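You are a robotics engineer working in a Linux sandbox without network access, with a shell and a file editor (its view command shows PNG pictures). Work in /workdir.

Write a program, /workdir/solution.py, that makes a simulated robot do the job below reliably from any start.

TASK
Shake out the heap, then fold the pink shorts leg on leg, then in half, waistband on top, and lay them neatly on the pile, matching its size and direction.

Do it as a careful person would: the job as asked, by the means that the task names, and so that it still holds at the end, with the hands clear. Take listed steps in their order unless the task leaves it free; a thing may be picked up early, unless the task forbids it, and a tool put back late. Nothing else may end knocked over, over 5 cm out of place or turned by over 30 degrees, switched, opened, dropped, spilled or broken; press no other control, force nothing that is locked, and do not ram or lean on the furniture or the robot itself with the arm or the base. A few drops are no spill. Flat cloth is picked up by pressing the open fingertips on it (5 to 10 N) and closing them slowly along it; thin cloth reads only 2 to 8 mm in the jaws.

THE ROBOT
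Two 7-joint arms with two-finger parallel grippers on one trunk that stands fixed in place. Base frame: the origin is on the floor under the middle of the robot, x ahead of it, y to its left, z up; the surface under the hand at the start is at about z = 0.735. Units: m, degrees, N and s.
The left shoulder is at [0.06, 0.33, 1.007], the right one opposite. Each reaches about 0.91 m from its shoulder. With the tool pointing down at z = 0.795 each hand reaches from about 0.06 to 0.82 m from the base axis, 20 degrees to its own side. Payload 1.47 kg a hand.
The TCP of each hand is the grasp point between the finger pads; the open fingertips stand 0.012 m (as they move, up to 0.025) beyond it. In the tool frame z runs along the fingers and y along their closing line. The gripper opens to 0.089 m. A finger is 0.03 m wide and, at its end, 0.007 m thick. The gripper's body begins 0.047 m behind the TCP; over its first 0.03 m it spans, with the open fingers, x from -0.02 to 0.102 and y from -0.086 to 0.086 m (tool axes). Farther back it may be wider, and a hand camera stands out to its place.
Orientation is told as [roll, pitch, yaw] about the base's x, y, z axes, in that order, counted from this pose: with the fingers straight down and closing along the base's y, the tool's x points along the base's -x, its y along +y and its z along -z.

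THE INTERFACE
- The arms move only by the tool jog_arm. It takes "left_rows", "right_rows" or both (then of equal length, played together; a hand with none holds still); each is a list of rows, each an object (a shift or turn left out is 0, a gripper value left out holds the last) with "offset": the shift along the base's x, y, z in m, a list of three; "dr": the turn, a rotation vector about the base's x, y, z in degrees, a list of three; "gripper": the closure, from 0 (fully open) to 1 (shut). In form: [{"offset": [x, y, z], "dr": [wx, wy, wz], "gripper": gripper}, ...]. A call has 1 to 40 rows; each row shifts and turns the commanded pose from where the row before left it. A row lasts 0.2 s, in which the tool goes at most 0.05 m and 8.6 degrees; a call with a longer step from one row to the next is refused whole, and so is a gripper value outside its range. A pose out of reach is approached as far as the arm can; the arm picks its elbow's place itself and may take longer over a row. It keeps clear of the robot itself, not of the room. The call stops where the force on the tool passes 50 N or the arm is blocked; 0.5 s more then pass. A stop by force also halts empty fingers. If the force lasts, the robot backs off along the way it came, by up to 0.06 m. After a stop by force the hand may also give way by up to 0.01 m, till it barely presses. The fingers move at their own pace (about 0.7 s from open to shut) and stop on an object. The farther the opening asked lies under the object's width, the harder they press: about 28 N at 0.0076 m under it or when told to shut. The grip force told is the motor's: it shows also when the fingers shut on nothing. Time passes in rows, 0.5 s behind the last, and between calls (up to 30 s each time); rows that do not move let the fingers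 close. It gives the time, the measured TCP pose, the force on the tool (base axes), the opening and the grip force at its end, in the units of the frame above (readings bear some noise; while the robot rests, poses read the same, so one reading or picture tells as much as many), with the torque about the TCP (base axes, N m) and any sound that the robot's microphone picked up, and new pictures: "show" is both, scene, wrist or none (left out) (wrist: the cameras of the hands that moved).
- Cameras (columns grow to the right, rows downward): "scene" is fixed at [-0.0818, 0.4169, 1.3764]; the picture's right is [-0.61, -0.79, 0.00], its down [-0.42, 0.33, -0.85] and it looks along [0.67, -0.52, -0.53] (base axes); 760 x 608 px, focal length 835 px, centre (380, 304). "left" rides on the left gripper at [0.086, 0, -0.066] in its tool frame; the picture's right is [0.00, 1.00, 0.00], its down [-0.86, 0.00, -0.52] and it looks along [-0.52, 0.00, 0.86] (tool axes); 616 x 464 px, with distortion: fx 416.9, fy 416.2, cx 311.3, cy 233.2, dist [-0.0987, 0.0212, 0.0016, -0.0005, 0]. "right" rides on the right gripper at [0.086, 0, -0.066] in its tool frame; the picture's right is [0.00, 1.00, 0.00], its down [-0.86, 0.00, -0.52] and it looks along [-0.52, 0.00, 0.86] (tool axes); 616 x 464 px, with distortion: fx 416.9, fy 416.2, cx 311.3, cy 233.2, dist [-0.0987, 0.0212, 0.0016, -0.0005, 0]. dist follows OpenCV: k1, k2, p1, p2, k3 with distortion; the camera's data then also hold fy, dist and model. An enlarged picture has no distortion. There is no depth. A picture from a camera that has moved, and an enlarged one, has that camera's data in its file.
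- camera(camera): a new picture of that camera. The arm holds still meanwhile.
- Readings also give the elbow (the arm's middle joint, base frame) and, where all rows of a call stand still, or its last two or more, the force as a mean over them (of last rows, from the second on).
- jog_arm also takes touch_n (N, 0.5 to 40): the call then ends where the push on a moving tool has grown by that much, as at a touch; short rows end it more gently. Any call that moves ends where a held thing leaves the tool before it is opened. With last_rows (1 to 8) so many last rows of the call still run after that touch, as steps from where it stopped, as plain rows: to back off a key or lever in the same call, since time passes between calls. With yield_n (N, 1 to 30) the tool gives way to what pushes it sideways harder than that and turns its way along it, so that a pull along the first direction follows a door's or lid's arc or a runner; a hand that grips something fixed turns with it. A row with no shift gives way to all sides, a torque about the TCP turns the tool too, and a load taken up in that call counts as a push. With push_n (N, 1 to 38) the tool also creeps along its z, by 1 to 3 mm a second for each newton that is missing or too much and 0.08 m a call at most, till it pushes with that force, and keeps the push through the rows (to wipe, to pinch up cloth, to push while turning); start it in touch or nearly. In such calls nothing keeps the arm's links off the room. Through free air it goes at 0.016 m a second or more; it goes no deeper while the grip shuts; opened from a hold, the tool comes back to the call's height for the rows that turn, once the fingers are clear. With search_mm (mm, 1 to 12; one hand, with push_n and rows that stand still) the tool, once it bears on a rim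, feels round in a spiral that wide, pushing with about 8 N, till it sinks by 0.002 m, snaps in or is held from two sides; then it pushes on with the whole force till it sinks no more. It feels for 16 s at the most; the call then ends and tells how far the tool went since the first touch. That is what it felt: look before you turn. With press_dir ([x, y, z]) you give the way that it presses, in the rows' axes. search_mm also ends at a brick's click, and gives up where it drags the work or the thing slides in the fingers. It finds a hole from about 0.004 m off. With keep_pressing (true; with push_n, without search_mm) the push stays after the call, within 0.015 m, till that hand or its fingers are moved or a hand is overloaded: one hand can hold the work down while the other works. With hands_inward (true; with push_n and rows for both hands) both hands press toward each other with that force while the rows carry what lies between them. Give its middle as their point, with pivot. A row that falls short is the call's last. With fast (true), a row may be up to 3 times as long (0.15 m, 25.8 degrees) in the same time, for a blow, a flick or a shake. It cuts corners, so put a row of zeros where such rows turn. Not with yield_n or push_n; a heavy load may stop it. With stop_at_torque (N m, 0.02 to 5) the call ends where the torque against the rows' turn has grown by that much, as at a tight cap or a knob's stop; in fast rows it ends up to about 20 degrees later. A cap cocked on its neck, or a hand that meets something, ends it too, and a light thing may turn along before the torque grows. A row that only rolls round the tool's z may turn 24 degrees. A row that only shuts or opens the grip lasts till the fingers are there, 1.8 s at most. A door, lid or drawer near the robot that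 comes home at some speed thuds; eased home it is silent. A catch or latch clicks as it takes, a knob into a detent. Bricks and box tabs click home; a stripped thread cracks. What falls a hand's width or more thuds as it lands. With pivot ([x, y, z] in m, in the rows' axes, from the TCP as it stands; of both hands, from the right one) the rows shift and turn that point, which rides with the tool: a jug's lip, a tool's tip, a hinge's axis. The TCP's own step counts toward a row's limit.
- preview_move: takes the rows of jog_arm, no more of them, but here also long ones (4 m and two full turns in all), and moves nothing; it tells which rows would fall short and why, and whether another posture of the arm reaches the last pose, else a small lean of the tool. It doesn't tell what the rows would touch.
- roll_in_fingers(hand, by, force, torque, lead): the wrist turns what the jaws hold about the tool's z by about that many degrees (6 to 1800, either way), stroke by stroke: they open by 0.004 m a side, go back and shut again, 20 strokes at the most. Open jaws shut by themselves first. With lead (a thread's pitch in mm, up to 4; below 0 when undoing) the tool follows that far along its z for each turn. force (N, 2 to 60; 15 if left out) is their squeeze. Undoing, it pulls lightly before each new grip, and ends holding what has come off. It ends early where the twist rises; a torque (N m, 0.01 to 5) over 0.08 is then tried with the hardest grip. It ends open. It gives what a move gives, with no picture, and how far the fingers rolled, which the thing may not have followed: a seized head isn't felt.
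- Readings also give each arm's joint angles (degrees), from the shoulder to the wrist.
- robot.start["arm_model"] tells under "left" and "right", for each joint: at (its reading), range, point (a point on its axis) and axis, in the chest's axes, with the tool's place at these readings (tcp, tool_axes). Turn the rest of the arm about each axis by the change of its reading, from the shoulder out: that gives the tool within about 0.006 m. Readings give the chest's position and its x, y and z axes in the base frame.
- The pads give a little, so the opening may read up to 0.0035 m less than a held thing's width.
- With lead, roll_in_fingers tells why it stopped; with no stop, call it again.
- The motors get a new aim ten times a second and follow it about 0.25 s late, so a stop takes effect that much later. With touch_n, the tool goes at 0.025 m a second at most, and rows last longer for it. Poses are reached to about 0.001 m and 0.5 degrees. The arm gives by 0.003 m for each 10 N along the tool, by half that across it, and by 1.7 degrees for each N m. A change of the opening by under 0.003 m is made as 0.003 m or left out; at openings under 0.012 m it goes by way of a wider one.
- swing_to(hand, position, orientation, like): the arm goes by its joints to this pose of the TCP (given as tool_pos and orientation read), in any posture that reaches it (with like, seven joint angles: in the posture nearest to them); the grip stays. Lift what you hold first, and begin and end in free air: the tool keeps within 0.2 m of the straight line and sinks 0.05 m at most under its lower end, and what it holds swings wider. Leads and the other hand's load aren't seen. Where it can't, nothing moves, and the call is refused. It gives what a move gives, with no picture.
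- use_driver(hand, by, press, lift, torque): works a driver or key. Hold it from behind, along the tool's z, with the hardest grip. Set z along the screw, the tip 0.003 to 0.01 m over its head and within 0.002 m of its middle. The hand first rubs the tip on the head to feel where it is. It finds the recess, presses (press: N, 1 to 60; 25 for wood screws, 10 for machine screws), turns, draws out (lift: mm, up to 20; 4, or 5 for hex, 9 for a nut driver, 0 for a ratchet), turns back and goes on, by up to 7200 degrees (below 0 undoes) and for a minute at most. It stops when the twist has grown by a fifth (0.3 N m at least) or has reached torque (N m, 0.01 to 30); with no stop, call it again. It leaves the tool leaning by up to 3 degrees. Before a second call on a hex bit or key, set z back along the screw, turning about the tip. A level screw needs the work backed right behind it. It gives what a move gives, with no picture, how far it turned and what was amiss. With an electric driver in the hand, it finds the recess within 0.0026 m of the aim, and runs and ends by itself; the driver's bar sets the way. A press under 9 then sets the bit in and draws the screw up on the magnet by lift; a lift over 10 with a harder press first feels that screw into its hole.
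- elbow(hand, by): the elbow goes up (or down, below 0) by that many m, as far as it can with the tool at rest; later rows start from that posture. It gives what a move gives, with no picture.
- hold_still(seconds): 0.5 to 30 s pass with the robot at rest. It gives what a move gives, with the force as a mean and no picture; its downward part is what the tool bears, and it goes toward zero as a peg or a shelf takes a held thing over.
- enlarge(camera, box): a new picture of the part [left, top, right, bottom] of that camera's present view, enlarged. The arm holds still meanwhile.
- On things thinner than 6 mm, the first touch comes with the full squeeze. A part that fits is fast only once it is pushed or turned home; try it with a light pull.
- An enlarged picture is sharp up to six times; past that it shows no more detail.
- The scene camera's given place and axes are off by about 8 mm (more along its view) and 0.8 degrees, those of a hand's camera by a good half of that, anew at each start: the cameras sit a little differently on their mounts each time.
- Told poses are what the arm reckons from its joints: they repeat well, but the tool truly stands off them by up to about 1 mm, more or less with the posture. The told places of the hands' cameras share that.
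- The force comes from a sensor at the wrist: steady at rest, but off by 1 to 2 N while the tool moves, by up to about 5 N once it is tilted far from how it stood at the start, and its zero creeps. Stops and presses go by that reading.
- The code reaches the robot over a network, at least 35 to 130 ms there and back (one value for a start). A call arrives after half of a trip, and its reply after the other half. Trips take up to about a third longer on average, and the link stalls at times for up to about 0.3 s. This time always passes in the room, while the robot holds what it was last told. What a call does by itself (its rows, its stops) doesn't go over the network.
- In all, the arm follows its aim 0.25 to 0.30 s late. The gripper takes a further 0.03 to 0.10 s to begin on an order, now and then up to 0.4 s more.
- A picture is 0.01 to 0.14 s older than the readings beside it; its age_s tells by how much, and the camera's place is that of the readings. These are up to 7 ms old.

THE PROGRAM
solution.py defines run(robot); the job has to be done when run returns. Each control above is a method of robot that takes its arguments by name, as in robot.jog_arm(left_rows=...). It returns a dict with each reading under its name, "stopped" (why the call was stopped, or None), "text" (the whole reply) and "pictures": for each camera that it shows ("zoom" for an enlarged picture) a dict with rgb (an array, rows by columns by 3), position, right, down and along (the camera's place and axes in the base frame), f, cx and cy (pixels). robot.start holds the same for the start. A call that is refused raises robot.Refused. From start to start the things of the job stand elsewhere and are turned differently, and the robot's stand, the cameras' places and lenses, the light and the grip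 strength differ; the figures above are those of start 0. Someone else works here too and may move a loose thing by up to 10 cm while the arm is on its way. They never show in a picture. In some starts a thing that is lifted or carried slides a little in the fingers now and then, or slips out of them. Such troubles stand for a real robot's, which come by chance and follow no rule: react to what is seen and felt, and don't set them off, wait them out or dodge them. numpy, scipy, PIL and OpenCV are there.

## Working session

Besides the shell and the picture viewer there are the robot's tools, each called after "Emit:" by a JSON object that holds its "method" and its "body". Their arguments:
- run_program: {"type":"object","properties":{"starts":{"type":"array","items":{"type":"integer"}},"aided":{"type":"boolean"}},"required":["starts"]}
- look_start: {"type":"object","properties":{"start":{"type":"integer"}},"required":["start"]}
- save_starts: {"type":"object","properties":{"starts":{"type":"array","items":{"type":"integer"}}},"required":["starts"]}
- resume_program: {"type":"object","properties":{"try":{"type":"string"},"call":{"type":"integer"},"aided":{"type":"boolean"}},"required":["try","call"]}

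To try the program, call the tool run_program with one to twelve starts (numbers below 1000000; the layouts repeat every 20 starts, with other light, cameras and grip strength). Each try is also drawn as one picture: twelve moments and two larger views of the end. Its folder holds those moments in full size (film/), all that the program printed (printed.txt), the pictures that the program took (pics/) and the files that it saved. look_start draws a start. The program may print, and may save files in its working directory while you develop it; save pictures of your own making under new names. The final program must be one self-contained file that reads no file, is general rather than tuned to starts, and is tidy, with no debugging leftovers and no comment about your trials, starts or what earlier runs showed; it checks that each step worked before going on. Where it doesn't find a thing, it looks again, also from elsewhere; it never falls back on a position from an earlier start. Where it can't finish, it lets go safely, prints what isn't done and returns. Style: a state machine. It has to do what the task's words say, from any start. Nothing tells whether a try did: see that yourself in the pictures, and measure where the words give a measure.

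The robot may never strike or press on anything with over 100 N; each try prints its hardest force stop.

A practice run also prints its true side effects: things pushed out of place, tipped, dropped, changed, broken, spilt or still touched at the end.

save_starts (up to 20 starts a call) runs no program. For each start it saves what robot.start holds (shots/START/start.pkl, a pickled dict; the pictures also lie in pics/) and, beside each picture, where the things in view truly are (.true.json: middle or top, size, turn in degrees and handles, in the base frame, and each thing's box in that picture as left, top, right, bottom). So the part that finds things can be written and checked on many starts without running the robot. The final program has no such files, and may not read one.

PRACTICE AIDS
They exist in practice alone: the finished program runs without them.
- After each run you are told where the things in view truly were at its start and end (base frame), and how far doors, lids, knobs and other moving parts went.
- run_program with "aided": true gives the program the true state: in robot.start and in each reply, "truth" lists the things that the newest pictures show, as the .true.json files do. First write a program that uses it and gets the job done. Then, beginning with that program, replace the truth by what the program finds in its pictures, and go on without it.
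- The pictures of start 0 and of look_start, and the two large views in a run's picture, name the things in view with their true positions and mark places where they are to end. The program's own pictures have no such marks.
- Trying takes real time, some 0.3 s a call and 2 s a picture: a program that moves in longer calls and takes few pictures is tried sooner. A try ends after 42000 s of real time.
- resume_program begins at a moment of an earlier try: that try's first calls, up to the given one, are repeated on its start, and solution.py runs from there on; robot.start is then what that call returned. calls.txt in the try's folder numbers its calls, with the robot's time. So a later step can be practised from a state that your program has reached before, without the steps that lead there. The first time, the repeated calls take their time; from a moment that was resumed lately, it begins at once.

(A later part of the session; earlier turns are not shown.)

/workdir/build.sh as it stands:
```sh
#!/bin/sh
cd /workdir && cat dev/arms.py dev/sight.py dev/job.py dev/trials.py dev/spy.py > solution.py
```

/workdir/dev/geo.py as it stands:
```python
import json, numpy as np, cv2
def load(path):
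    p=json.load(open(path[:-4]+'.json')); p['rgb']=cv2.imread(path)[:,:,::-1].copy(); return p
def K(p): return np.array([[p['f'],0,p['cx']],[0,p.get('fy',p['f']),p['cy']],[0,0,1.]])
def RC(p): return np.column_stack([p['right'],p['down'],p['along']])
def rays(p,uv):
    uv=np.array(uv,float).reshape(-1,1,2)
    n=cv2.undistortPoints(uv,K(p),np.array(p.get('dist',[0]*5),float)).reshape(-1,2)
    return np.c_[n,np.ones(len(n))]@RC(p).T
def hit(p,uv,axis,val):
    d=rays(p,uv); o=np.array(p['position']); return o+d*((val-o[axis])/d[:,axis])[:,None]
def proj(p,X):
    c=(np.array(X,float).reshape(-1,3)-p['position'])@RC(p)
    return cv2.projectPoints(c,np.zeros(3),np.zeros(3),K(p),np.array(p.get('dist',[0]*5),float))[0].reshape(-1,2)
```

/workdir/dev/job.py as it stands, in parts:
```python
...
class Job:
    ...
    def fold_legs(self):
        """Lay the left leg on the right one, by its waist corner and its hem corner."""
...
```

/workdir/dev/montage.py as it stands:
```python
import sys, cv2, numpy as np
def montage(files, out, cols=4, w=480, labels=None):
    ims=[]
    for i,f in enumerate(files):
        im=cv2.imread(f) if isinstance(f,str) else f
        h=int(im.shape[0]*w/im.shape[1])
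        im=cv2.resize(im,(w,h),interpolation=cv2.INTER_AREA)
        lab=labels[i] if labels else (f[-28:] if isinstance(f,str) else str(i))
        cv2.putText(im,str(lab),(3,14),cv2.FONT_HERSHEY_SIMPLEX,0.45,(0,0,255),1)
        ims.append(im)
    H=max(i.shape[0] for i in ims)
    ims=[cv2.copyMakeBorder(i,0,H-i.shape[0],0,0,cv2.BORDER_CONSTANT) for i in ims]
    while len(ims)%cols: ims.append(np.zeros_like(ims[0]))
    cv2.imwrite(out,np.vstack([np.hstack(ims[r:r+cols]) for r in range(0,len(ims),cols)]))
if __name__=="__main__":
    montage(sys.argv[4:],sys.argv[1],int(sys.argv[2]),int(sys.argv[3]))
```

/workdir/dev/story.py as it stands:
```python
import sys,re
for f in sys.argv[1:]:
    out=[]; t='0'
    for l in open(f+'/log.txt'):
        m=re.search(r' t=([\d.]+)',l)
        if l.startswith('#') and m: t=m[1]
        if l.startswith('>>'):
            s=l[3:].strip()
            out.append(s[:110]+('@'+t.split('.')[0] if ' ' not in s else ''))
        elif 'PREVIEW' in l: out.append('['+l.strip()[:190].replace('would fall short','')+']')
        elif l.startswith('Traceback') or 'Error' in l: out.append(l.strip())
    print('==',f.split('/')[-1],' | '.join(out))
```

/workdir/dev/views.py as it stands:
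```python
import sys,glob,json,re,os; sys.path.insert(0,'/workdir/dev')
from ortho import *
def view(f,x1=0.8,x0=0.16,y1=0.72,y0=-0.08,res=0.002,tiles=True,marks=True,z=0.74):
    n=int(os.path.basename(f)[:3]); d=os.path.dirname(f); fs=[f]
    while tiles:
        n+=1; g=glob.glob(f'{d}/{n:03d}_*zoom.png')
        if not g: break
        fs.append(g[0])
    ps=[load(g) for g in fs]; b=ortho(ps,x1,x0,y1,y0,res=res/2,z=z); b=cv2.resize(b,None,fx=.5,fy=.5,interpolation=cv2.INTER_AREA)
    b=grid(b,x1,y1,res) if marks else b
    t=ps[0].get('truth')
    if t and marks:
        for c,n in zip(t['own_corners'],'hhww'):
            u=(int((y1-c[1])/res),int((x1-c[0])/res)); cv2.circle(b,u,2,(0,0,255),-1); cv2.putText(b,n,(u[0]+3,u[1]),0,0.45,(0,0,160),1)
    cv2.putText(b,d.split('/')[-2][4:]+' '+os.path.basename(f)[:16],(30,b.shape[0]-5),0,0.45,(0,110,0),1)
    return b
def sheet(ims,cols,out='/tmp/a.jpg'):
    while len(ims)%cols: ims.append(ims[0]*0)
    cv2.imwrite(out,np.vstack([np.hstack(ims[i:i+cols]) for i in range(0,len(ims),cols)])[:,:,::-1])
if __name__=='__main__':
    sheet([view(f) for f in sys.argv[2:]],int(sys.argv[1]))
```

```bash
cd /workdir; ./build.sh; python3 -c "import ast;ast.parse(open('solution.py').read())"; timeout 500 python3 dev/mock3.py 6 2>&1 | tail -15
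```

```text
-- spread_legs 82 152.7 -> hand_over
84 turn_over arms 0.35 q4 165 136 [0.31 0.3  0.77] [ 0.36 -0.05  0.9 ]
85 release arms 0.35 q4 165 136 [0.31 0.3  0.77] [ 0.36 -0.05  0.9 ]
-- hand_over 86 159.3 -> fold_legs
88 move arms 0.138 q4 82 63 [0.69 0.45 0.77] [0.31 0.31 0.77]
89 fold_legs arms 0.131 q4 83 55 [0.69 0.43 0.77] [0.31 0.32 0.77]
-- fold_legs 92 172.7 -> check_strip
swing right [ 39. -14. -10. 118.  -2.  76.  30.]
-- check_strip 97 175.8 -> fold_in_half
-- fold_in_half 105 192.6 -> check_result
Beginning again: the waistband doesn't show on top
-- check_result 109 195.2 -> shake_heap
111 move arms 0.199 q4 89 126 [ 0.49 -0.11  0.8 ] [ 0.42 -0.29  1.05]
112 shake_and_trail arms 0.199 q4 89 126 [ 0.49 -0.11  0.8 ] [ 0.42 -0.29  1.05]
-- shake_heap 118 216.5 -> take_tip
```

Emit:
{"method": "run_program", "body": {"starts": [36,37,38,39,40,41,42,43,111,137,49,51], "aided": true}}

```text
start 36: the program ran to its end; ended at 284 s after 211 calls; force stops 0; side effects: none; picture: runs/020_start36/film.png
truly, at the start (base frame, m): pink pyjama shorts middle [0.509, 0.087, 0.769], its own corners (two of the hem, then the upper outer ends) [[0.465, 0.066, 0.736], [0.577, 0.055, 0.736], [0.587, 0.049, 0.761], [0.47, 0.049, 0.757]], the middle of its top edge [0.592, 0.088, 0.779], 18% lying open; folded shorts middle [0.477, -0.311, 0.759], turned -89.0 degrees; folded shorts middle [0.469, -0.313, 0.743], turned -92.0 degrees
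truly, at the end (base frame, m): pink pyjama shorts middle [0.386, 0.661, 0.753], its own corners (two of the hem, then the upper outer ends) [[0.22, 0.61, 0.748], [0.262, 0.571, 0.736], [0.416, 0.53, 0.738], [0.52, 0.558, 0.744]], the middle of its top edge [0.365, 0.642, 0.737], 30% lying open; folded shorts middle [0.477, -0.311, 0.759], turned -89.0 degrees; folded shorts middle [0.469, -0.313, 0.743], turned -92.0 degrees

start 37: the program ran to its end; ended at 278 s after 192 calls; force stops 0; side effects: none; picture: runs/020_start37/film.png
truly, at the start (base frame, m): pink pyjama shorts middle [0.509, 0.087, 0.769], its own corners (two of the hem, then the upper outer ends) [[0.465, 0.066, 0.736], [0.577, 0.055, 0.736], [0.587, 0.05, 0.761], [0.47, 0.049, 0.757]], the middle of its top edge [0.592, 0.088, 0.779], 18% lying open; folded shorts middle [0.462, -0.277, 0.759], turned -89.0 degrees; folded shorts middle [0.454, -0.279, 0.743], turned -91.0 degrees
truly, at the end (base frame, m): pink pyjama shorts middle [0.445, -0.266, 0.778], its own corners (two of the hem, then the upper outer ends) [[0.526, -0.426, 0.764], [0.541, -0.418, 0.783], [0.563, -0.308, 0.78], [0.581, -0.323, 0.787]], the middle of its top edge [0.585, -0.149, 0.793], 29% lying open; folded shorts middle [0.462, -0.277, 0.759], turned -89.0 degrees; folded shorts middle [0.454, -0.279, 0.743], turned -91.0 degrees

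start 38: the program ran to its end; ended at 273 s after 187 calls; force stops 0; side effects: none; picture: runs/020_start38/film.png
truly, at the start (base frame, m): pink pyjama shorts middle [0.527, 0.113, 0.769], its own corners (two of the hem, then the upper outer ends) [[0.571, 0.134, 0.736], [0.459, 0.145, 0.736], [0.449, 0.151, 0.761], [0.566, 0.151, 0.757]], the middle of its top edge [0.443, 0.112, 0.779], 18% lying open; folded shorts middle [0.43, -0.296, 0.759], turned -83.0 degrees; folded shorts middle [0.423, -0.294, 0.743], turned -86.0 degrees
truly, at the end (base frame, m): pink pyjama shorts middle [0.346, 0.595, 0.75], its own corners (two of the hem, then the upper outer ends) [[0.397, 0.32, 0.743], [0.418, 0.341, 0.749], [0.463, 0.717, 0.743], [0.41, 0.685, 0.743]], the middle of its top edge [0.401, 0.794, 0.737], 36% lying open; folded shorts middle [0.43, -0.296, 0.759], turned -83.0 degrees; folded shorts middle [0.423, -0.294, 0.743], turned -86.0 degrees

start 39: the program ran to its end; ended at 176 s after 140 calls; force stops 0; side effects: none; picture: runs/020_start39/film.png
truly, at the start (base frame, m): pink pyjama shorts middle [0.509, 0.087, 0.769], its own corners (two of the hem, then the upper outer ends) [[0.465, 0.066, 0.736], [0.577, 0.055, 0.736], [0.587, 0.049, 0.761], [0.47, 0.049, 0.757]], the middle of its top edge [0.592, 0.088, 0.779], 18% lying open; folded shorts middle [0.461, -0.228, 0.759], turned -79.0 degrees; folded shorts middle [0.455, -0.223, 0.743], turned -81.0 degrees
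truly, at the end (base frame, m): pink pyjama shorts middle [0.443, -0.211, 0.778], its own corners (two of the hem, then the upper outer ends) [[0.546, -0.344, 0.768], [0.576, -0.343, 0.761], [0.585, -0.222, 0.782], [0.575, -0.238, 0.79]], the middle of its top edge [0.56, -0.072, 0.792], 29% lying open

start 40: the program ran to its end; ended at 225 s after 167 calls; force stops 0; side effects: none; picture: runs/020_start40/film.png
truly, at the start (base frame, m): pink pyjama shorts middle [0.497, 0.094, 0.768], its own corners (two of the hem, then the upper outer ends) [[0.487, 0.048, 0.736], [0.616, 0.057, 0.736], [0.615, 0.162, 0.74], [0.467, 0.187, 0.737]], the middle of its top edge [0.573, 0.114, 0.736], 18% lying open; folded shorts middle [0.432, -0.254, 0.759], turned -88.0 degrees; folded shorts middle [0.424, -0.255, 0.743], turned -90.0 degrees
truly, at the end (base frame, m): pink pyjama shorts middle [0.413, -0.239, 0.777], its own corners (two of the hem, then the upper outer ends) [[0.465, -0.394, 0.781], [0.509, -0.39, 0.78], [0.563, -0.275, 0.776], [0.57, -0.274, 0.791]], the middle of its top edge [0.558, -0.1, 0.786], 31% lying open

start 41: the program ran to its end; ended at 188 s after 145 calls; force stops 0; side effects: none; picture: runs/020_start41/film.png
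truly, at the start (base frame, m): pink pyjama shorts middle [0.509, 0.087, 0.769], its own corners (two of the hem, then the upper outer ends) [[0.465, 0.066, 0.736], [0.577, 0.055, 0.736], [0.587, 0.049, 0.761], [0.47, 0.049, 0.757]], the middle of its top edge [0.592, 0.088, 0.779], 18% lying open; folded shorts middle [0.455, -0.206, 0.759], turned -77.0 degrees; folded shorts middle [0.45, -0.201, 0.743], turned -80.0 degrees
truly, at the end (base frame, m): pink pyjama shorts middle [0.441, -0.188, 0.777], its own corners (two of the hem, then the upper outer ends) [[0.543, -0.346, 0.762], [0.569, -0.318, 0.767], [0.593, -0.179, 0.778], [0.586, -0.197, 0.788]], the middle of its top edge [0.549, -0.041, 0.792], 31% lying open

start 42: the program ran to its end; ended at 203 s after 146 calls; force stops 0; side effects: none; picture: runs/020_start42/film.png
truly, at the start (base frame, m): pink pyjama shorts middle [0.509, 0.087, 0.769], its own corners (two of the hem, then the upper outer ends) [[0.465, 0.066, 0.736], [0.577, 0.055, 0.736], [0.587, 0.049, 0.761], [0.47, 0.049, 0.757]], the middle of its top edge [0.592, 0.088, 0.779], 18% lying open; folded shorts middle [0.492, -0.277, 0.759], turned -104.0 degrees; folded shorts middle [0.492, -0.266, 0.743], turned -107.0 degrees
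truly, at the end (base frame, m): pink pyjama shorts middle [0.49, -0.248, 0.778], its own corners (two of the hem, then the upper outer ends) [[0.508, -0.425, 0.771], [0.547, -0.427, 0.764], [0.621, -0.318, 0.779], [0.611, -0.331, 0.784]], the middle of its top edge [0.653, -0.161, 0.792], 31% lying open

start 43: the program ran to its end; ended at 190 s after 143 calls; force stops 0; side effects: none; picture: runs/020_start43/film.png
truly, at the start (base frame, m): pink pyjama shorts middle [0.509, 0.087, 0.769], its own corners (two of the hem, then the upper outer ends) [[0.465, 0.066, 0.736], [0.577, 0.055, 0.736], [0.587, 0.05, 0.761], [0.47, 0.049, 0.757]], the middle of its top edge [0.592, 0.088, 0.779], 18% lying open; folded shorts middle [0.485, -0.289, 0.759], turned -95.0 degrees; folded shorts middle [0.477, -0.283, 0.743], turned -97.0 degrees
truly, at the end (base frame, m): pink pyjama shorts middle [0.483, -0.268, 0.778], its own corners (two of the hem, then the upper outer ends) [[0.543, -0.433, 0.765], [0.549, -0.445, 0.778], [0.617, -0.321, 0.782], [0.605, -0.333, 0.79]], the middle of its top edge [0.634, -0.167, 0.792], 30% lying open

start 111: the program ran to its end; ended at 277 s after 204 calls; force stops 0; side effects: none; picture: runs/020_start111/film.png
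truly, at the start (base frame, m): pink pyjama shorts middle [0.497, 0.094, 0.768], its own corners (two of the hem, then the upper outer ends) [[0.487, 0.048, 0.736], [0.616, 0.057, 0.736], [0.615, 0.162, 0.74], [0.467, 0.187, 0.737]], the middle of its top edge [0.573, 0.114, 0.736], 18% lying open; folded shorts middle [0.466, -0.314, 0.759], turned -87.0 degrees; folded shorts middle [0.458, -0.315, 0.743], turned -89.0 degrees
truly, at the end (base frame, m): pink pyjama shorts middle [0.533, 0.375, 0.741], its own corners (two of the hem, then the upper outer ends) [[0.685, 0.733, 0.746], [0.692, 0.04, 0.739], [0.322, 0.192, 0.743], [0.324, 0.547, 0.743]], the middle of its top edge [0.322, 0.377, 0.74], 71% lying open; folded shorts middle [0.466, -0.314, 0.759], turned -87.0 degrees; folded shorts middle [0.458, -0.315, 0.743], turned -89.0 degrees

start 137: the program ran to its end; ended at 287 s after 215 calls; force stops 0; side effects: none; picture: runs/020_start137/film.png
truly, at the start (base frame, m): pink pyjama shorts middle [0.509, 0.087, 0.769], its own corners (two of the hem, then the upper outer ends) [[0.465, 0.066, 0.736], [0.577, 0.055, 0.736], [0.587, 0.049, 0.761], [0.47, 0.049, 0.757]], the middle of its top edge [0.592, 0.088, 0.779], 18% lying open; folded shorts middle [0.462, -0.277, 0.759], turned -89.0 degrees; folded shorts middle [0.454, -0.28, 0.743], turned -91.0 degrees
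truly, at the end (base frame, m): pink pyjama shorts middle [0.51, 0.379, 0.744], its own corners (two of the hem, then the upper outer ends) [[0.66, 0.048, 0.743], [0.676, 0.695, 0.753], [0.295, 0.546, 0.742], [0.347, 0.208, 0.736]], the middle of its top edge [0.402, 0.391, 0.736], 67% lying open; folded shorts middle [0.462, -0.277, 0.759], turned -89.0 degrees; folded shorts middle [0.454, -0.28, 0.743], turned -91.0 degrees

start 49: the program ran to its end; ended at 224 s after 165 calls; force stops 0; side effects: none; picture: runs/020_start49/film.png
truly, at the start (base frame, m): pink pyjama shorts middle [0.509, 0.087, 0.769], its own corners (two of the hem, then the upper outer ends) [[0.465, 0.066, 0.736], [0.577, 0.055, 0.736], [0.587, 0.049, 0.761], [0.47, 0.049, 0.757]], the middle of its top edge [0.592, 0.088, 0.779], 18% lying open; folded shorts middle [0.417, -0.314, 0.759], turned -81.0 degrees; folded shorts middle [0.411, -0.311, 0.743], turned -83.0 degrees
truly, at the end (base frame, m): pink pyjama shorts middle [0.404, -0.292, 0.778], its own corners (two of the hem, then the upper outer ends) [[0.469, -0.444, 0.768], [0.517, -0.443, 0.771], [0.567, -0.303, 0.778], [0.557, -0.298, 0.794]], the middle of its top edge [0.529, -0.132, 0.787], 31% lying open

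start 51: the program ran to its end; ended at 190 s after 139 calls; force stops 0; side effects: none; picture: runs/020_start51/film.png
truly, at the start (base frame, m): pink pyjama shorts middle [0.497, 0.094, 0.768], its own corners (two of the hem, then the upper outer ends) [[0.487, 0.048, 0.736], [0.616, 0.057, 0.736], [0.615, 0.162, 0.74], [0.467, 0.187, 0.737]], the middle of its top edge [0.573, 0.114, 0.736], 18% lying open; folded shorts middle [0.466, -0.314, 0.759], turned -87.0 degrees; folded shorts middle [0.458, -0.314, 0.743], turned -89.0 degrees
truly, at the end (base frame, m): pink pyjama shorts middle [0.447, -0.289, 0.777], its own corners (two of the hem, then the upper outer ends) [[0.515, -0.448, 0.768], [0.54, -0.468, 0.773], [0.6, -0.327, 0.778], [0.598, -0.299, 0.795]], the middle of its top edge [0.573, -0.135, 0.779], 31% lying open
```

```bash
cd /workdir; grep -c leant runs/020*/log.txt; python3 dev/story.py runs/020_start*
```

```text
runs/020_start111/log.txt:0
runs/020_start137/log.txt:0
runs/020_start36/log.txt:0
runs/020_start37/log.txt:0
runs/020_start38/log.txt:0
runs/020_start39/log.txt:0
runs/020_start40/log.txt:0
runs/020_start41/log.txt:0
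runs/020_start42/log.txt:0
runs/020_start43/log.txt:0
runs/020_start49/log.txt:0
runs/020_start51/log.txt:0
== 020_start111 trial {} | unwind@0 | find_pile@2 | pile [0.463, -0.31] 2.4 [0.273, 0.309] | look@3 | shake_heap@9 | take_tip@34 | take_tail@52 | look@78 | take_waist@86 | look@110 | flat [0.375, 0.292, -0.002, 0.231, 0.487, 0.476, 0.251, 0.256] | spread_legs@115 | hand_over@127 | fold_legs@137 | check_strip@156 | strip [2.095, 0.466, 0.31, 0.11, 0.01, 0.183, 0.021] | Beginning again: leg doesn't lie neatly on leg | shake_heap@164 | take_tip@190 | take_tail@208 | look@232 | take_hems@238 | look@264 | Not done with the shorts: they aren't folded and laid on the pile
== 020_start137 trial {} | unwind@0 | find_pile@1 | pile [0.461, -0.263] 1.3 [0.268, 0.298] | look@6 | shake_heap@10 | take_tip@36 | take_tail@54 | look@78 | take_waist@85 | look@109 | flat [0.349, 0.286, -0.011, 0.226, 0.487, 0.486, 0.244, 0.252] | spread_legs@114 | hand_over@125 | fold_legs@132 | check_strip@148 | strip [-9.006, 0.443, 0.272, 0.056, 0.001, 0.035, 0.062] | Beginning again: leg doesn't lie neatly on leg | shake_heap@156 | take_tip@180 | take_tail@197 | take_tip@203 | take_tail@221 | look@246 | take_hems@253 | Not done with the shorts: they aren't folded and laid on the pile
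== 020_start36 trial {'redo_strip': 1} | unwind@0 | find_pile@1 | pile [0.475, -0.307] 1.1 [0.27, 0.302] | look@3 | shake_heap@7 | take_tip@36 | take_tail@54 | look@76 | take_waist@82 | look@110 | take_hems@118 | look@143 | take_hems@148 | look@175 | take_waist@179 | look@202 | flat [0.372, 0.292, -0.009, 0.235, 0.487, 0.492, 0.259, 0.255] | spread_legs@207 | hand_over@218 | fold_legs@226 | check_strip@243 | strip [3.233, 0.47, 0.304, 0.111, 0.001, 0.185, 0.021] | Beginning again: leg doesn't lie neatly on leg | shake_heap@251 | Not done with the shorts: they aren't folded and laid on the pile
== 020_start37 trial {'redo_result': ['trial']} | unwind@0 | find_pile@2 | pile [0.464, -0.265] 1.1 [0.273, 0.305] | look@4 | shake_heap@11 | take_tip@42 | take_tail@59 | Setback in take_tail: stopped in row 5 (right hand): the held thing left the tool; the commanded pose is now t | look@86 | shake_heap@89 | take_tip@119 | take_tail@136 | look@160 | take_waist@169 | look@195 | flat [0.365, 0.288, -0.015, 0.227, 0.48, 0.484, 0.235, 0.263] | spread_legs@200 | hand_over@213 | fold_legs@221 | check_strip@240 | strip [2.697, 0.473, 0.299, 0.114, 0.004, 0.194, 0.021] | fold_in_half@243 | Not done with the shorts: they aren't folded and laid on the pile
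== 020_start38 trial {'redo_result': ['trial']} | unwind@0 | find_pile@2 | pile [0.427, -0.283] 6.6 [0.271, 0.3] | look@4 | shake_heap@9 | take_tip@35 | take_tail@53 | look@78 | take_hems@86 | look@113 | take_waist@119 | look@143 | flat [0.368, 0.284, -0.01, 0.228, 0.48, 0.491, 0.253, 0.258] | spread_legs@152 | hand_over@165 | fold_legs@174 | check_strip@193 | strip [-0.507, 0.459, 0.311, 0.113, 0.0, 0.189, 0.026] | fold_in_half@202 | check_result@228 | result [-0.139, -0.152] [0.141, 0.15] [0.009, 0.003] [0.07, 0.003, 0.011] | Beginning again: trial | shake_heap@232 | Not done with the shorts: they aren't folded and laid on the pile
== 020_start39 trial {} | unwind@0 | find_pile@1 | pile [0.467, -0.223] 11.0 [0.273, 0.304] | look@5 | shake_heap@8 | take_tip@31 | take_tail@47 | look@71 | take_waist@78 | look@102 | flat [0.357, 0.286, 0.0, 0.224, 0.49, 0.478, 0.239, 0.243] | spread_legs@107 | hand_over@118 | fold_legs@128 | check_strip@144 | strip [7.097, 0.484, 0.297, 0.113, 0.001, 0.18, 0.022] | fold_in_half@149 | check_result@172 | result [-0.139, -0.151] [0.13, 0.143] [-0.003, -0.01] [0.07, 0.003, 0.011] | The shorts are on the pile.
== 020_start40 trial {} | unwind@0 | find_pile@2 | pile [0.427, -0.25] 2.2 [0.273, 0.303] | look@8 | shake_heap@11 | take_tip@35 | take_tail@53 | look@77 | take_hems@84 | look@110 | take_waist@115 | look@140 | flat [0.363, 0.284, -0.004, 0.225, 0.485, 0.482, 0.24, 0.258] | spread_legs@145 | hand_over@156 | fold_legs@165 | check_strip@183 | strip [3.62, 0.469, 0.302, 0.113, 0.0, 0.181, 0.015] | fold_in_half@192 | check_result@220 | result [-0.144, -0.158] [0.139, 0.145] [0.011, 0.001] [0.073, 0.003, 0.009] | The shorts are on the pile.
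== 020_start41 trial {} | unwind@0 | find_pile@1 | pile [0.458, -0.199] 12.6 [0.275, 0.307] | look@3 | shake_heap@6 | take_tip@32 | take_tail@49 | look@72 | take_waist@78 | look@105 | flat [0.365, 0.291, -0.01, 0.229, 0.491, 0.488, 0.25, 0.256] | spread_legs@116 | hand_over@126 | fold_legs@135 | check_strip@155 | strip [-0.57, 0.475, 0.318, 0.118, 0.001, 0.182, 0.018] | fold_in_half@159 | check_result@182 | result [-0.136, -0.167] [0.141, 0.155] [0.003, 0.017] [0.076, 0.003, 0.011] | The shorts are on the pile.
== 020_start42 trial {} | unwind@0 | find_pile@2 | pile [0.496, -0.275] -14.1 [0.27, 0.301] | look@8 | shake_heap@12 | take_tip@38 | take_tail@56 | look@82 | take_waist@94 | look@121 | flat [0.369, 0.286, -0.012, 0.226, 0.477, 0.479, 0.235, 0.259] | spread_legs@127 | hand_over@138 | fold_legs@148 | check_strip@165 | strip [-0.215, 0.475, 0.313, 0.114, 0.0, 0.187, 0.023] | fold_in_half@173 | check_result@198 | result [-0.133, -0.154] [0.139, 0.156] [0.001, 0.008] [0.073, 0.002, 0.007] | The shorts are on the pile.
== 020_start43 trial {} | unwind@0 | find_pile@2 | pile [0.492, -0.285] -4.6 [0.271, 0.303] | look@4 | shake_heap@11 | take_tip@36 | take_tail@53 | look@76 | take_waist@83 | look@108 | flat [0.377, 0.289, 0.005, 0.23, 0.487, 0.479, 0.241, 0.252] | spread_legs@113 | hand_over@123 | fold_legs@131 | check_strip@149 | strip [3.832, 0.47, 0.311, 0.113, 0.0, 0.191, 0.023] | fold_in_half@156 | check_result@185 | result [-0.133, -0.158] [0.142, 0.152] [0.003, 0.006] [0.071, 0.002, 0.011] | The shorts are on the pile.
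== 020_start49 trial {} | unwind@0 | find_pile@2 | pile [0.416, -0.304] 9.8 [0.276, 0.306] | look@5 | shake_heap@8 | take_tip@33 | take_tail@51 | look@75 | take_hems@82 | look@109 | take_waist@114 | look@139 | flat [0.355, 0.286, -0.008, 0.222, 0.485, 0.471, 0.249, 0.256] | spread_legs@147 | hand_over@158 | fold_legs@166 | check_strip@185 | strip [3.479, 0.472, 0.32, 0.114, 0.0, 0.184, 0.025] | fold_in_half@191 | check_result@219 | result [-0.139, -0.158] [0.148, 0.157] [0.012, 0.01] [0.076, 0.003, 0.01] | The shorts are on the pile.
== 020_start51 trial {} | unwind@0 | find_pile@1 | pile [0.467, -0.302] 3.3 [0.272, 0.303] | look@6 | shake_heap@10 | take_tip@37 | take_tail@54 | look@80 | take_waist@87 | look@112 | flat [0.383, 0.286, 0.001, 0.227, 0.48, 0.482, 0.233, 0.247] | spread_legs@117 | hand_over@128 | fold_legs@136 | check_strip@152 | strip [-0.287, 0.473, 0.332, 0.121, 0.001, 0.196, 0.027] | fold_in_half@156 | check_result@185 | result [-0.142, -0.163] [0.135, 0.164] [0.004, 0.025] [0.075, 0.004, 0.009] | The shorts are on the pile.
```

```bash
cd /workdir; cat dev/t_r.py; ls runs/020_start39/my | tail -12; python3 dev/t_r.py 4 $(for s in 38 39 40 41 42 43 49 51; do ls runs/020_start$s/my/*check_result.view_right.png | tail -1; done)
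```

```text
import sys; sys.path.insert(0,'/workdir/dev')
from views import *
ims=[]
for f in sys.argv[2:]:
    j=json.load(open(f[:-4]+'.json')); c=j['pile']['centre']; yaw=np.radians(j['pile']['yaw']+90)
    x1=round(c[0]+0.22,2); y1=round(c[1]+0.24,2); res=0.0011
    b=view(f,x1,x1-0.44,y1,y1-0.48,res,z=0.777,marks=False)
    t=j['truth']
    U=lambda p:(int((y1-p[1])/res),int((x1-p[0])/res))
    for p,n in zip(t['own_corners']+[t['neck']],'hhwwn'):
        cv2.circle(b,U(p),3,(0,0,255),-1); cv2.putText(b,n,(U(p)[0]+3,U(p)[1]),0,0.45,(0,0,160),1)
    u=np.array([np.cos(yaw),np.sin(yaw)]); l=np.array([-u[1],u[0]])
    P=[np.array(c[:2])+u*a*0.139+l*s*0.1585 for a,s in((1,1),(1,-1),(-1,-1),(-1,1))]
    for i in range(4): cv2.line(b,U(P[i]),U(P[(i+1)%4]),(255,255,0),1)
    ims.append(b)
sheet(ims,int(sys.argv[1]))
134_fold_in_half.release_left.json
134_fold_in_half.release_left.png
134_fold_in_half.release_right.json
134_fold_in_half.release_right.png
138_check_result.view_left.json
138_check_result.view_left.png
138_check_result.view_right.json
138_check_result.view_right.png
139_check_result.chart_zoom.json
139_check_result.chart_zoom.png
140_check_result.chart_zoom.json
140_check_result.chart_zoom.png
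```

View /tmp/a.jpg

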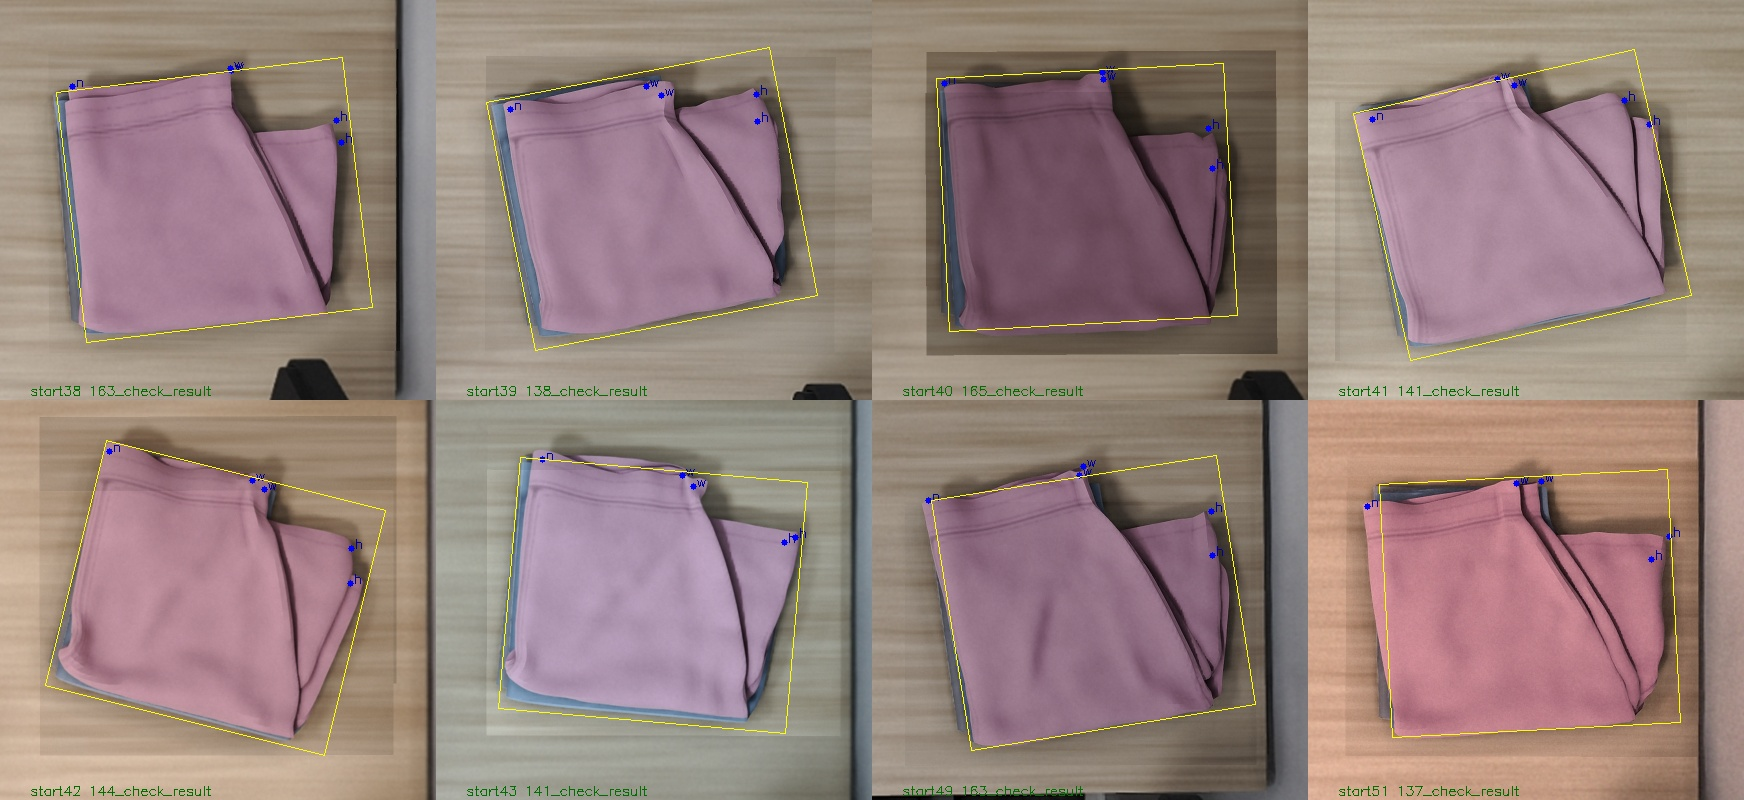

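```bash
cd /workdir; ls runs/020_start111/my | grep -i check_strip; ls runs/020_start137/my | grep -i check_strip; cat dev/lib.py dev/views.py dev/t_v.py; python3 dev/montage.py /tmp/b.jpg 4 480 runs/020_start111/my/*check_strip*.png runs/020_start137/my/*check_strip*.png
```

```text
120_check_strip.view_left.json
120_check_strip.view_left.png
120_check_strip.view_right.json
120_check_strip.view_right.png
121_check_strip.chart_zoom.json
121_check_strip.chart_zoom.png
122_check_strip.chart_zoom.json
122_check_strip.chart_zoom.png
121_check_strip.view_left.json
121_check_strip.view_left.png
121_check_strip.view_right.json
121_check_strip.view_right.png
122_check_strip.chart_zoom.json
122_check_strip.chart_zoom.png
123_check_strip.chart_zoom.json
123_check_strip.chart_zoom.png
import sys,glob,os,json,time; sys.path.insert(0,'/workdir/dev')
from geo import load
exec(open('/workdir/dev/arms.py').read()); exec(open('/workdir/dev/sight.py').read())
def tiles(f):
    n=int(os.path.basename(f)[:3]); d=os.path.dirname(f); fs=[f]
    while True:
        n+=1; g=glob.glob(f'{d}/{n:03d}_*zoom.png')+glob.glob(f'{d}/{n:03d}_tile_*.png')
        if not g: break
        fs.append(g[0])
    return [load(g) for g in fs]
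def px(p): return tuple(int(round(v)) for v in to_cells(np.array(p[:2],float)))
def dot(im,p,c,r=5): cv2.circle(im,px(p),r,c,-1)
def seg(im,p,q,c,w=2): cv2.line(im,px(p),px(q),c,w)
def crop(im,label,x1=0.8,x0=0.16,y1=0.74,y0=-0.06,k=0.4):
    a=px((x1,y1)); b=px((x0,y0)); o=cv2.resize(im[a[1]:b[1],a[0]:b[0]],None,fx=k,fy=k,interpolation=cv2.INTER_AREA)
    for i,l in enumerate(label.split('\n')[::-1]): cv2.putText(o,l,(3,o.shape[0]-5-14*i),0,0.42,(0,255,0),1)
    return o
def name(f): return f.split('/')[1].replace('_start',':')+' '+os.path.basename(f)[:3]
def sheet(ims,cols,out='/tmp/a.jpg'):
    ims=list(ims)
    while len(ims)%cols: ims.append(ims[0]*0)
    cv2.imwrite(out,np.vstack([np.hstack(ims[i:i+cols]) for i in range(0,len(ims),cols)])[:,:,::-1])
import sys,glob,json,re,os; sys.path.insert(0,'/workdir/dev')
from ortho import *
def view(f,x1=0.8,x0=0.16,y1=0.72,y0=-0.08,res=0.002,tiles=True,marks=True,z=0.74):
    n=int(os.path.basename(f)[:3]); d=os.path.dirname(f); fs=[f]
    while tiles:
        n+=1; g=glob.glob(f'{d}/{n:03d}_*zoom.png')
        if not g: break
        fs.append(g[0])
    ps=[load(g) for g in fs]; b=ortho(ps,x1,x0,y1,y0,res=res/2,z=z); b=cv2.resize(b,None,fx=.5,fy=.5,interpolation=cv2.INTER_AREA)
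    b=grid(b,x1,y1,res) if marks else b
    t=ps[0].get('truth')
    if t and marks:
        for c,n in zip(t['own_corners'],'hhww'):
            u=(int((y1-c[1])/res),int((x1-c[0])/res)); cv2.circle(b,u,2,(0,0,255),-1); cv2.putText(b,n,(u[0]+3,u[1]),0,0.45,(0,0,160),1)
    cv2.putText(b,d.split('/')[-2][4:]+' '+os.path.basename(f)[:16],(30,b.shape[0]-5),0,0.45,(0,110,0),1)
    return b
def sheet(ims,cols,out='/tmp/a.jpg'):
    while len(ims)%cols: ims.append(ims[0]*0)
    cv2.imwrite(out,np.vstack([np.hstack(ims[i:i+cols]) for i in range(0,len(ims),cols)])[:,:,::-1])
if __name__=='__main__':
    sheet([view(f) for f in sys.argv[2:]],int(sys.argv[1]))
import sys; sys.path.insert(0,'/workdir/dev')
from views import *
# usage: cols x1 x0 y1 y0 res z files
a=sys.argv
sheet([view(f,*map(float,a[2:7]),z=float(a[7])) for f in a[8:]],int(a[1]))
```

View /tmp/b.jpg

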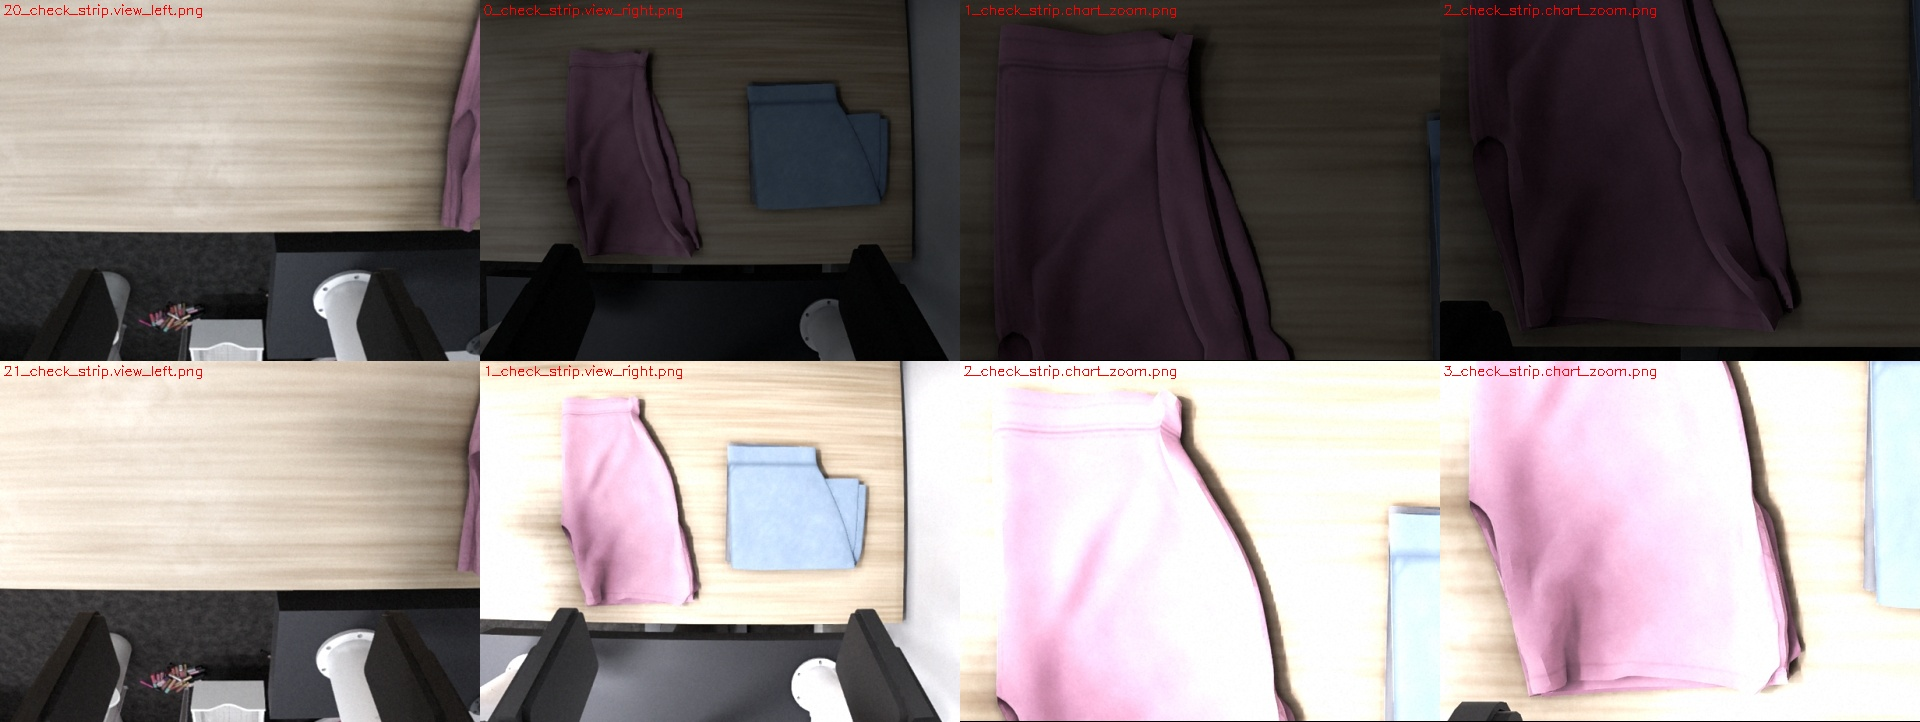

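```bash
cd /workdir; ls runs/020_start111/my/*.png | sed -n '1,200p' | grep -E '/(0[89][0-9]|1[01][0-9])_' | xargs -n1 basename | tr '\n' ' '; python3 dev/t_v.py 4 0.82 0.16 0.78 -0.06 0.0018 0.742 $(for s in 111 51 41 37; do f=$(ls runs/020_start$s/my/*fold_legs.view_left.png | head -1); n=$(basename $f | cut -c1-3); ls runs/020_start$s/my/*look.view_left.png | awk -F/ -v n=$n 'substr($4,1,3)+0<n+0' | tail -1; echo $f; done)
```

```text
082_look.view_left.png 082_look.view_right.png 083_look.chart_zoom.png 084_look.chart_zoom.png 085_look.chart_zoom.png 086_look.chart_zoom.png 091_spread_legs.pinch_left.png 091_spread_legs.pinch_right.png 096_spread_legs.release_right.png 100_hand_over.turn_over_left.png 103_hand_over.release_left.png 105_fold_legs.view_left.png 105_fold_legs.view_right.png 108_fold_legs.pinch_left.png 108_fold_legs.pinch_right.png 110_fold_legs.turn_over_left.png 110_fold_legs.turn_over_right.png 113_fold_legs.release_left.png 113_fold_legs.release_right.png 
```

View /tmp/a.jpg

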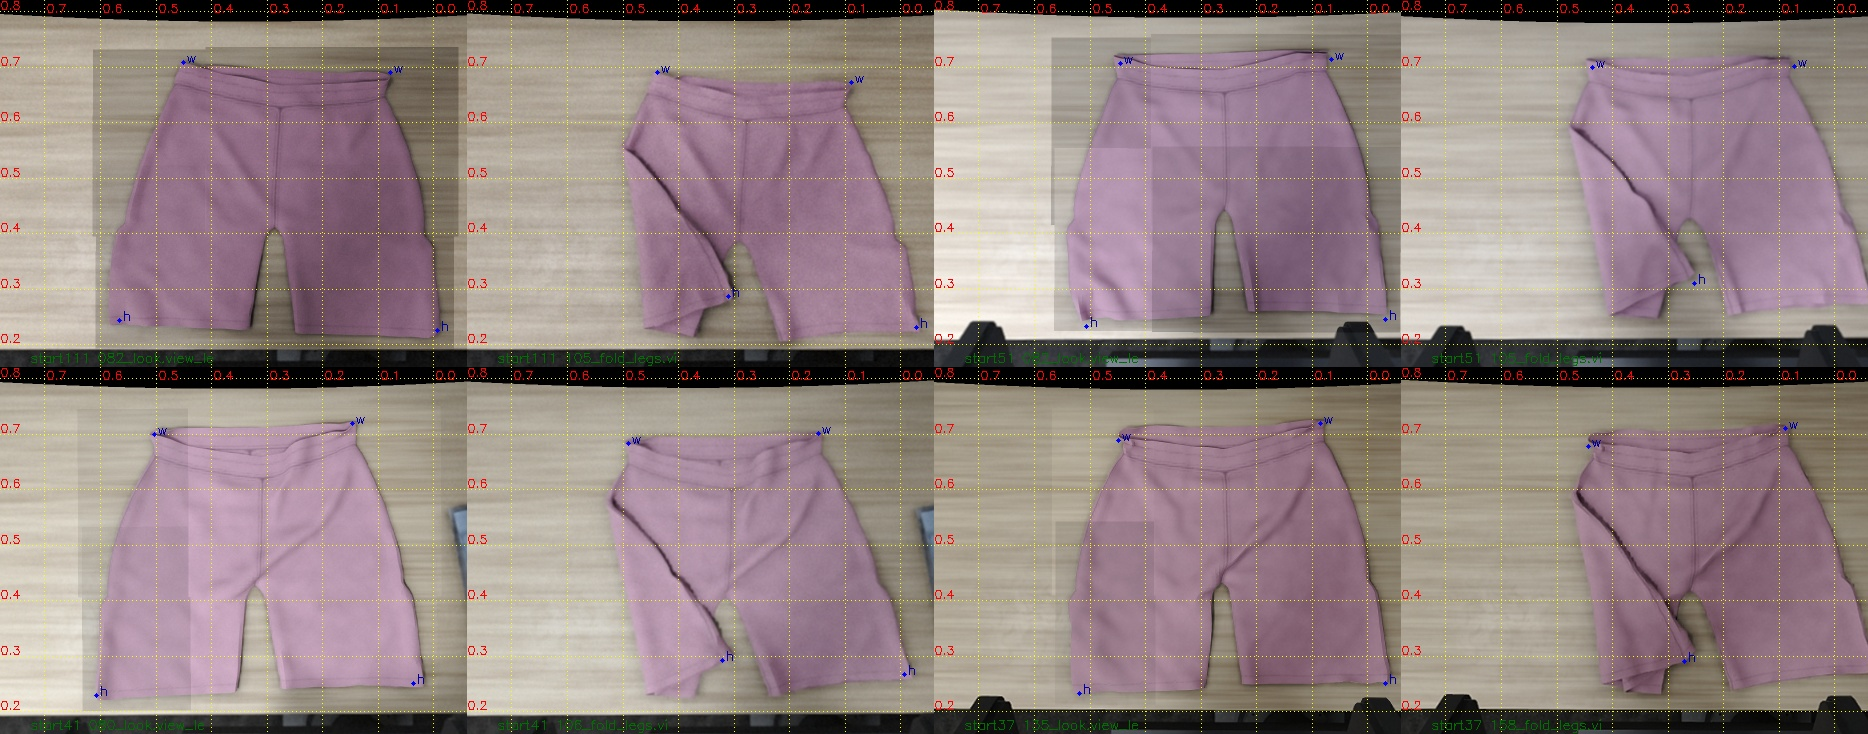

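```bash
cd /workdir; python3 - <<'E'
import cv2,glob,numpy as np
rows=[]
for s in (111,51,43):
    fs=sorted(glob.glob(f'runs/020_start{s}/my/*fold_legs.[ptr]*.png'))[:6]
    ims=[]
    for f in fs:
        im=cv2.imread(f).astype(np.float32); im*=min(3,150/np.median(im)); im=cv2.resize(np.clip(im,0,255).astype(np.uint8),(330,248)); cv2.putText(im,f'{s} '+f.split('/')[-1][14:-4],(3,14),0,0.5,(0,0,255),1); ims.append(im)
    rows.append(np.hstack(ims))
cv2.imwrite('/tmp/b.jpg',np.vstack(rows))
E
python3 dev/t_v.py 6 0.78 0.16 0.42 -0.08 0.0016 0.745 $(for s in 111 36 37 38 39 40 41 42 43 49 51 137; do ls runs/020_start$s/my/*check_strip.view_right.png | head -1; done)
```

```text
(no output)
```

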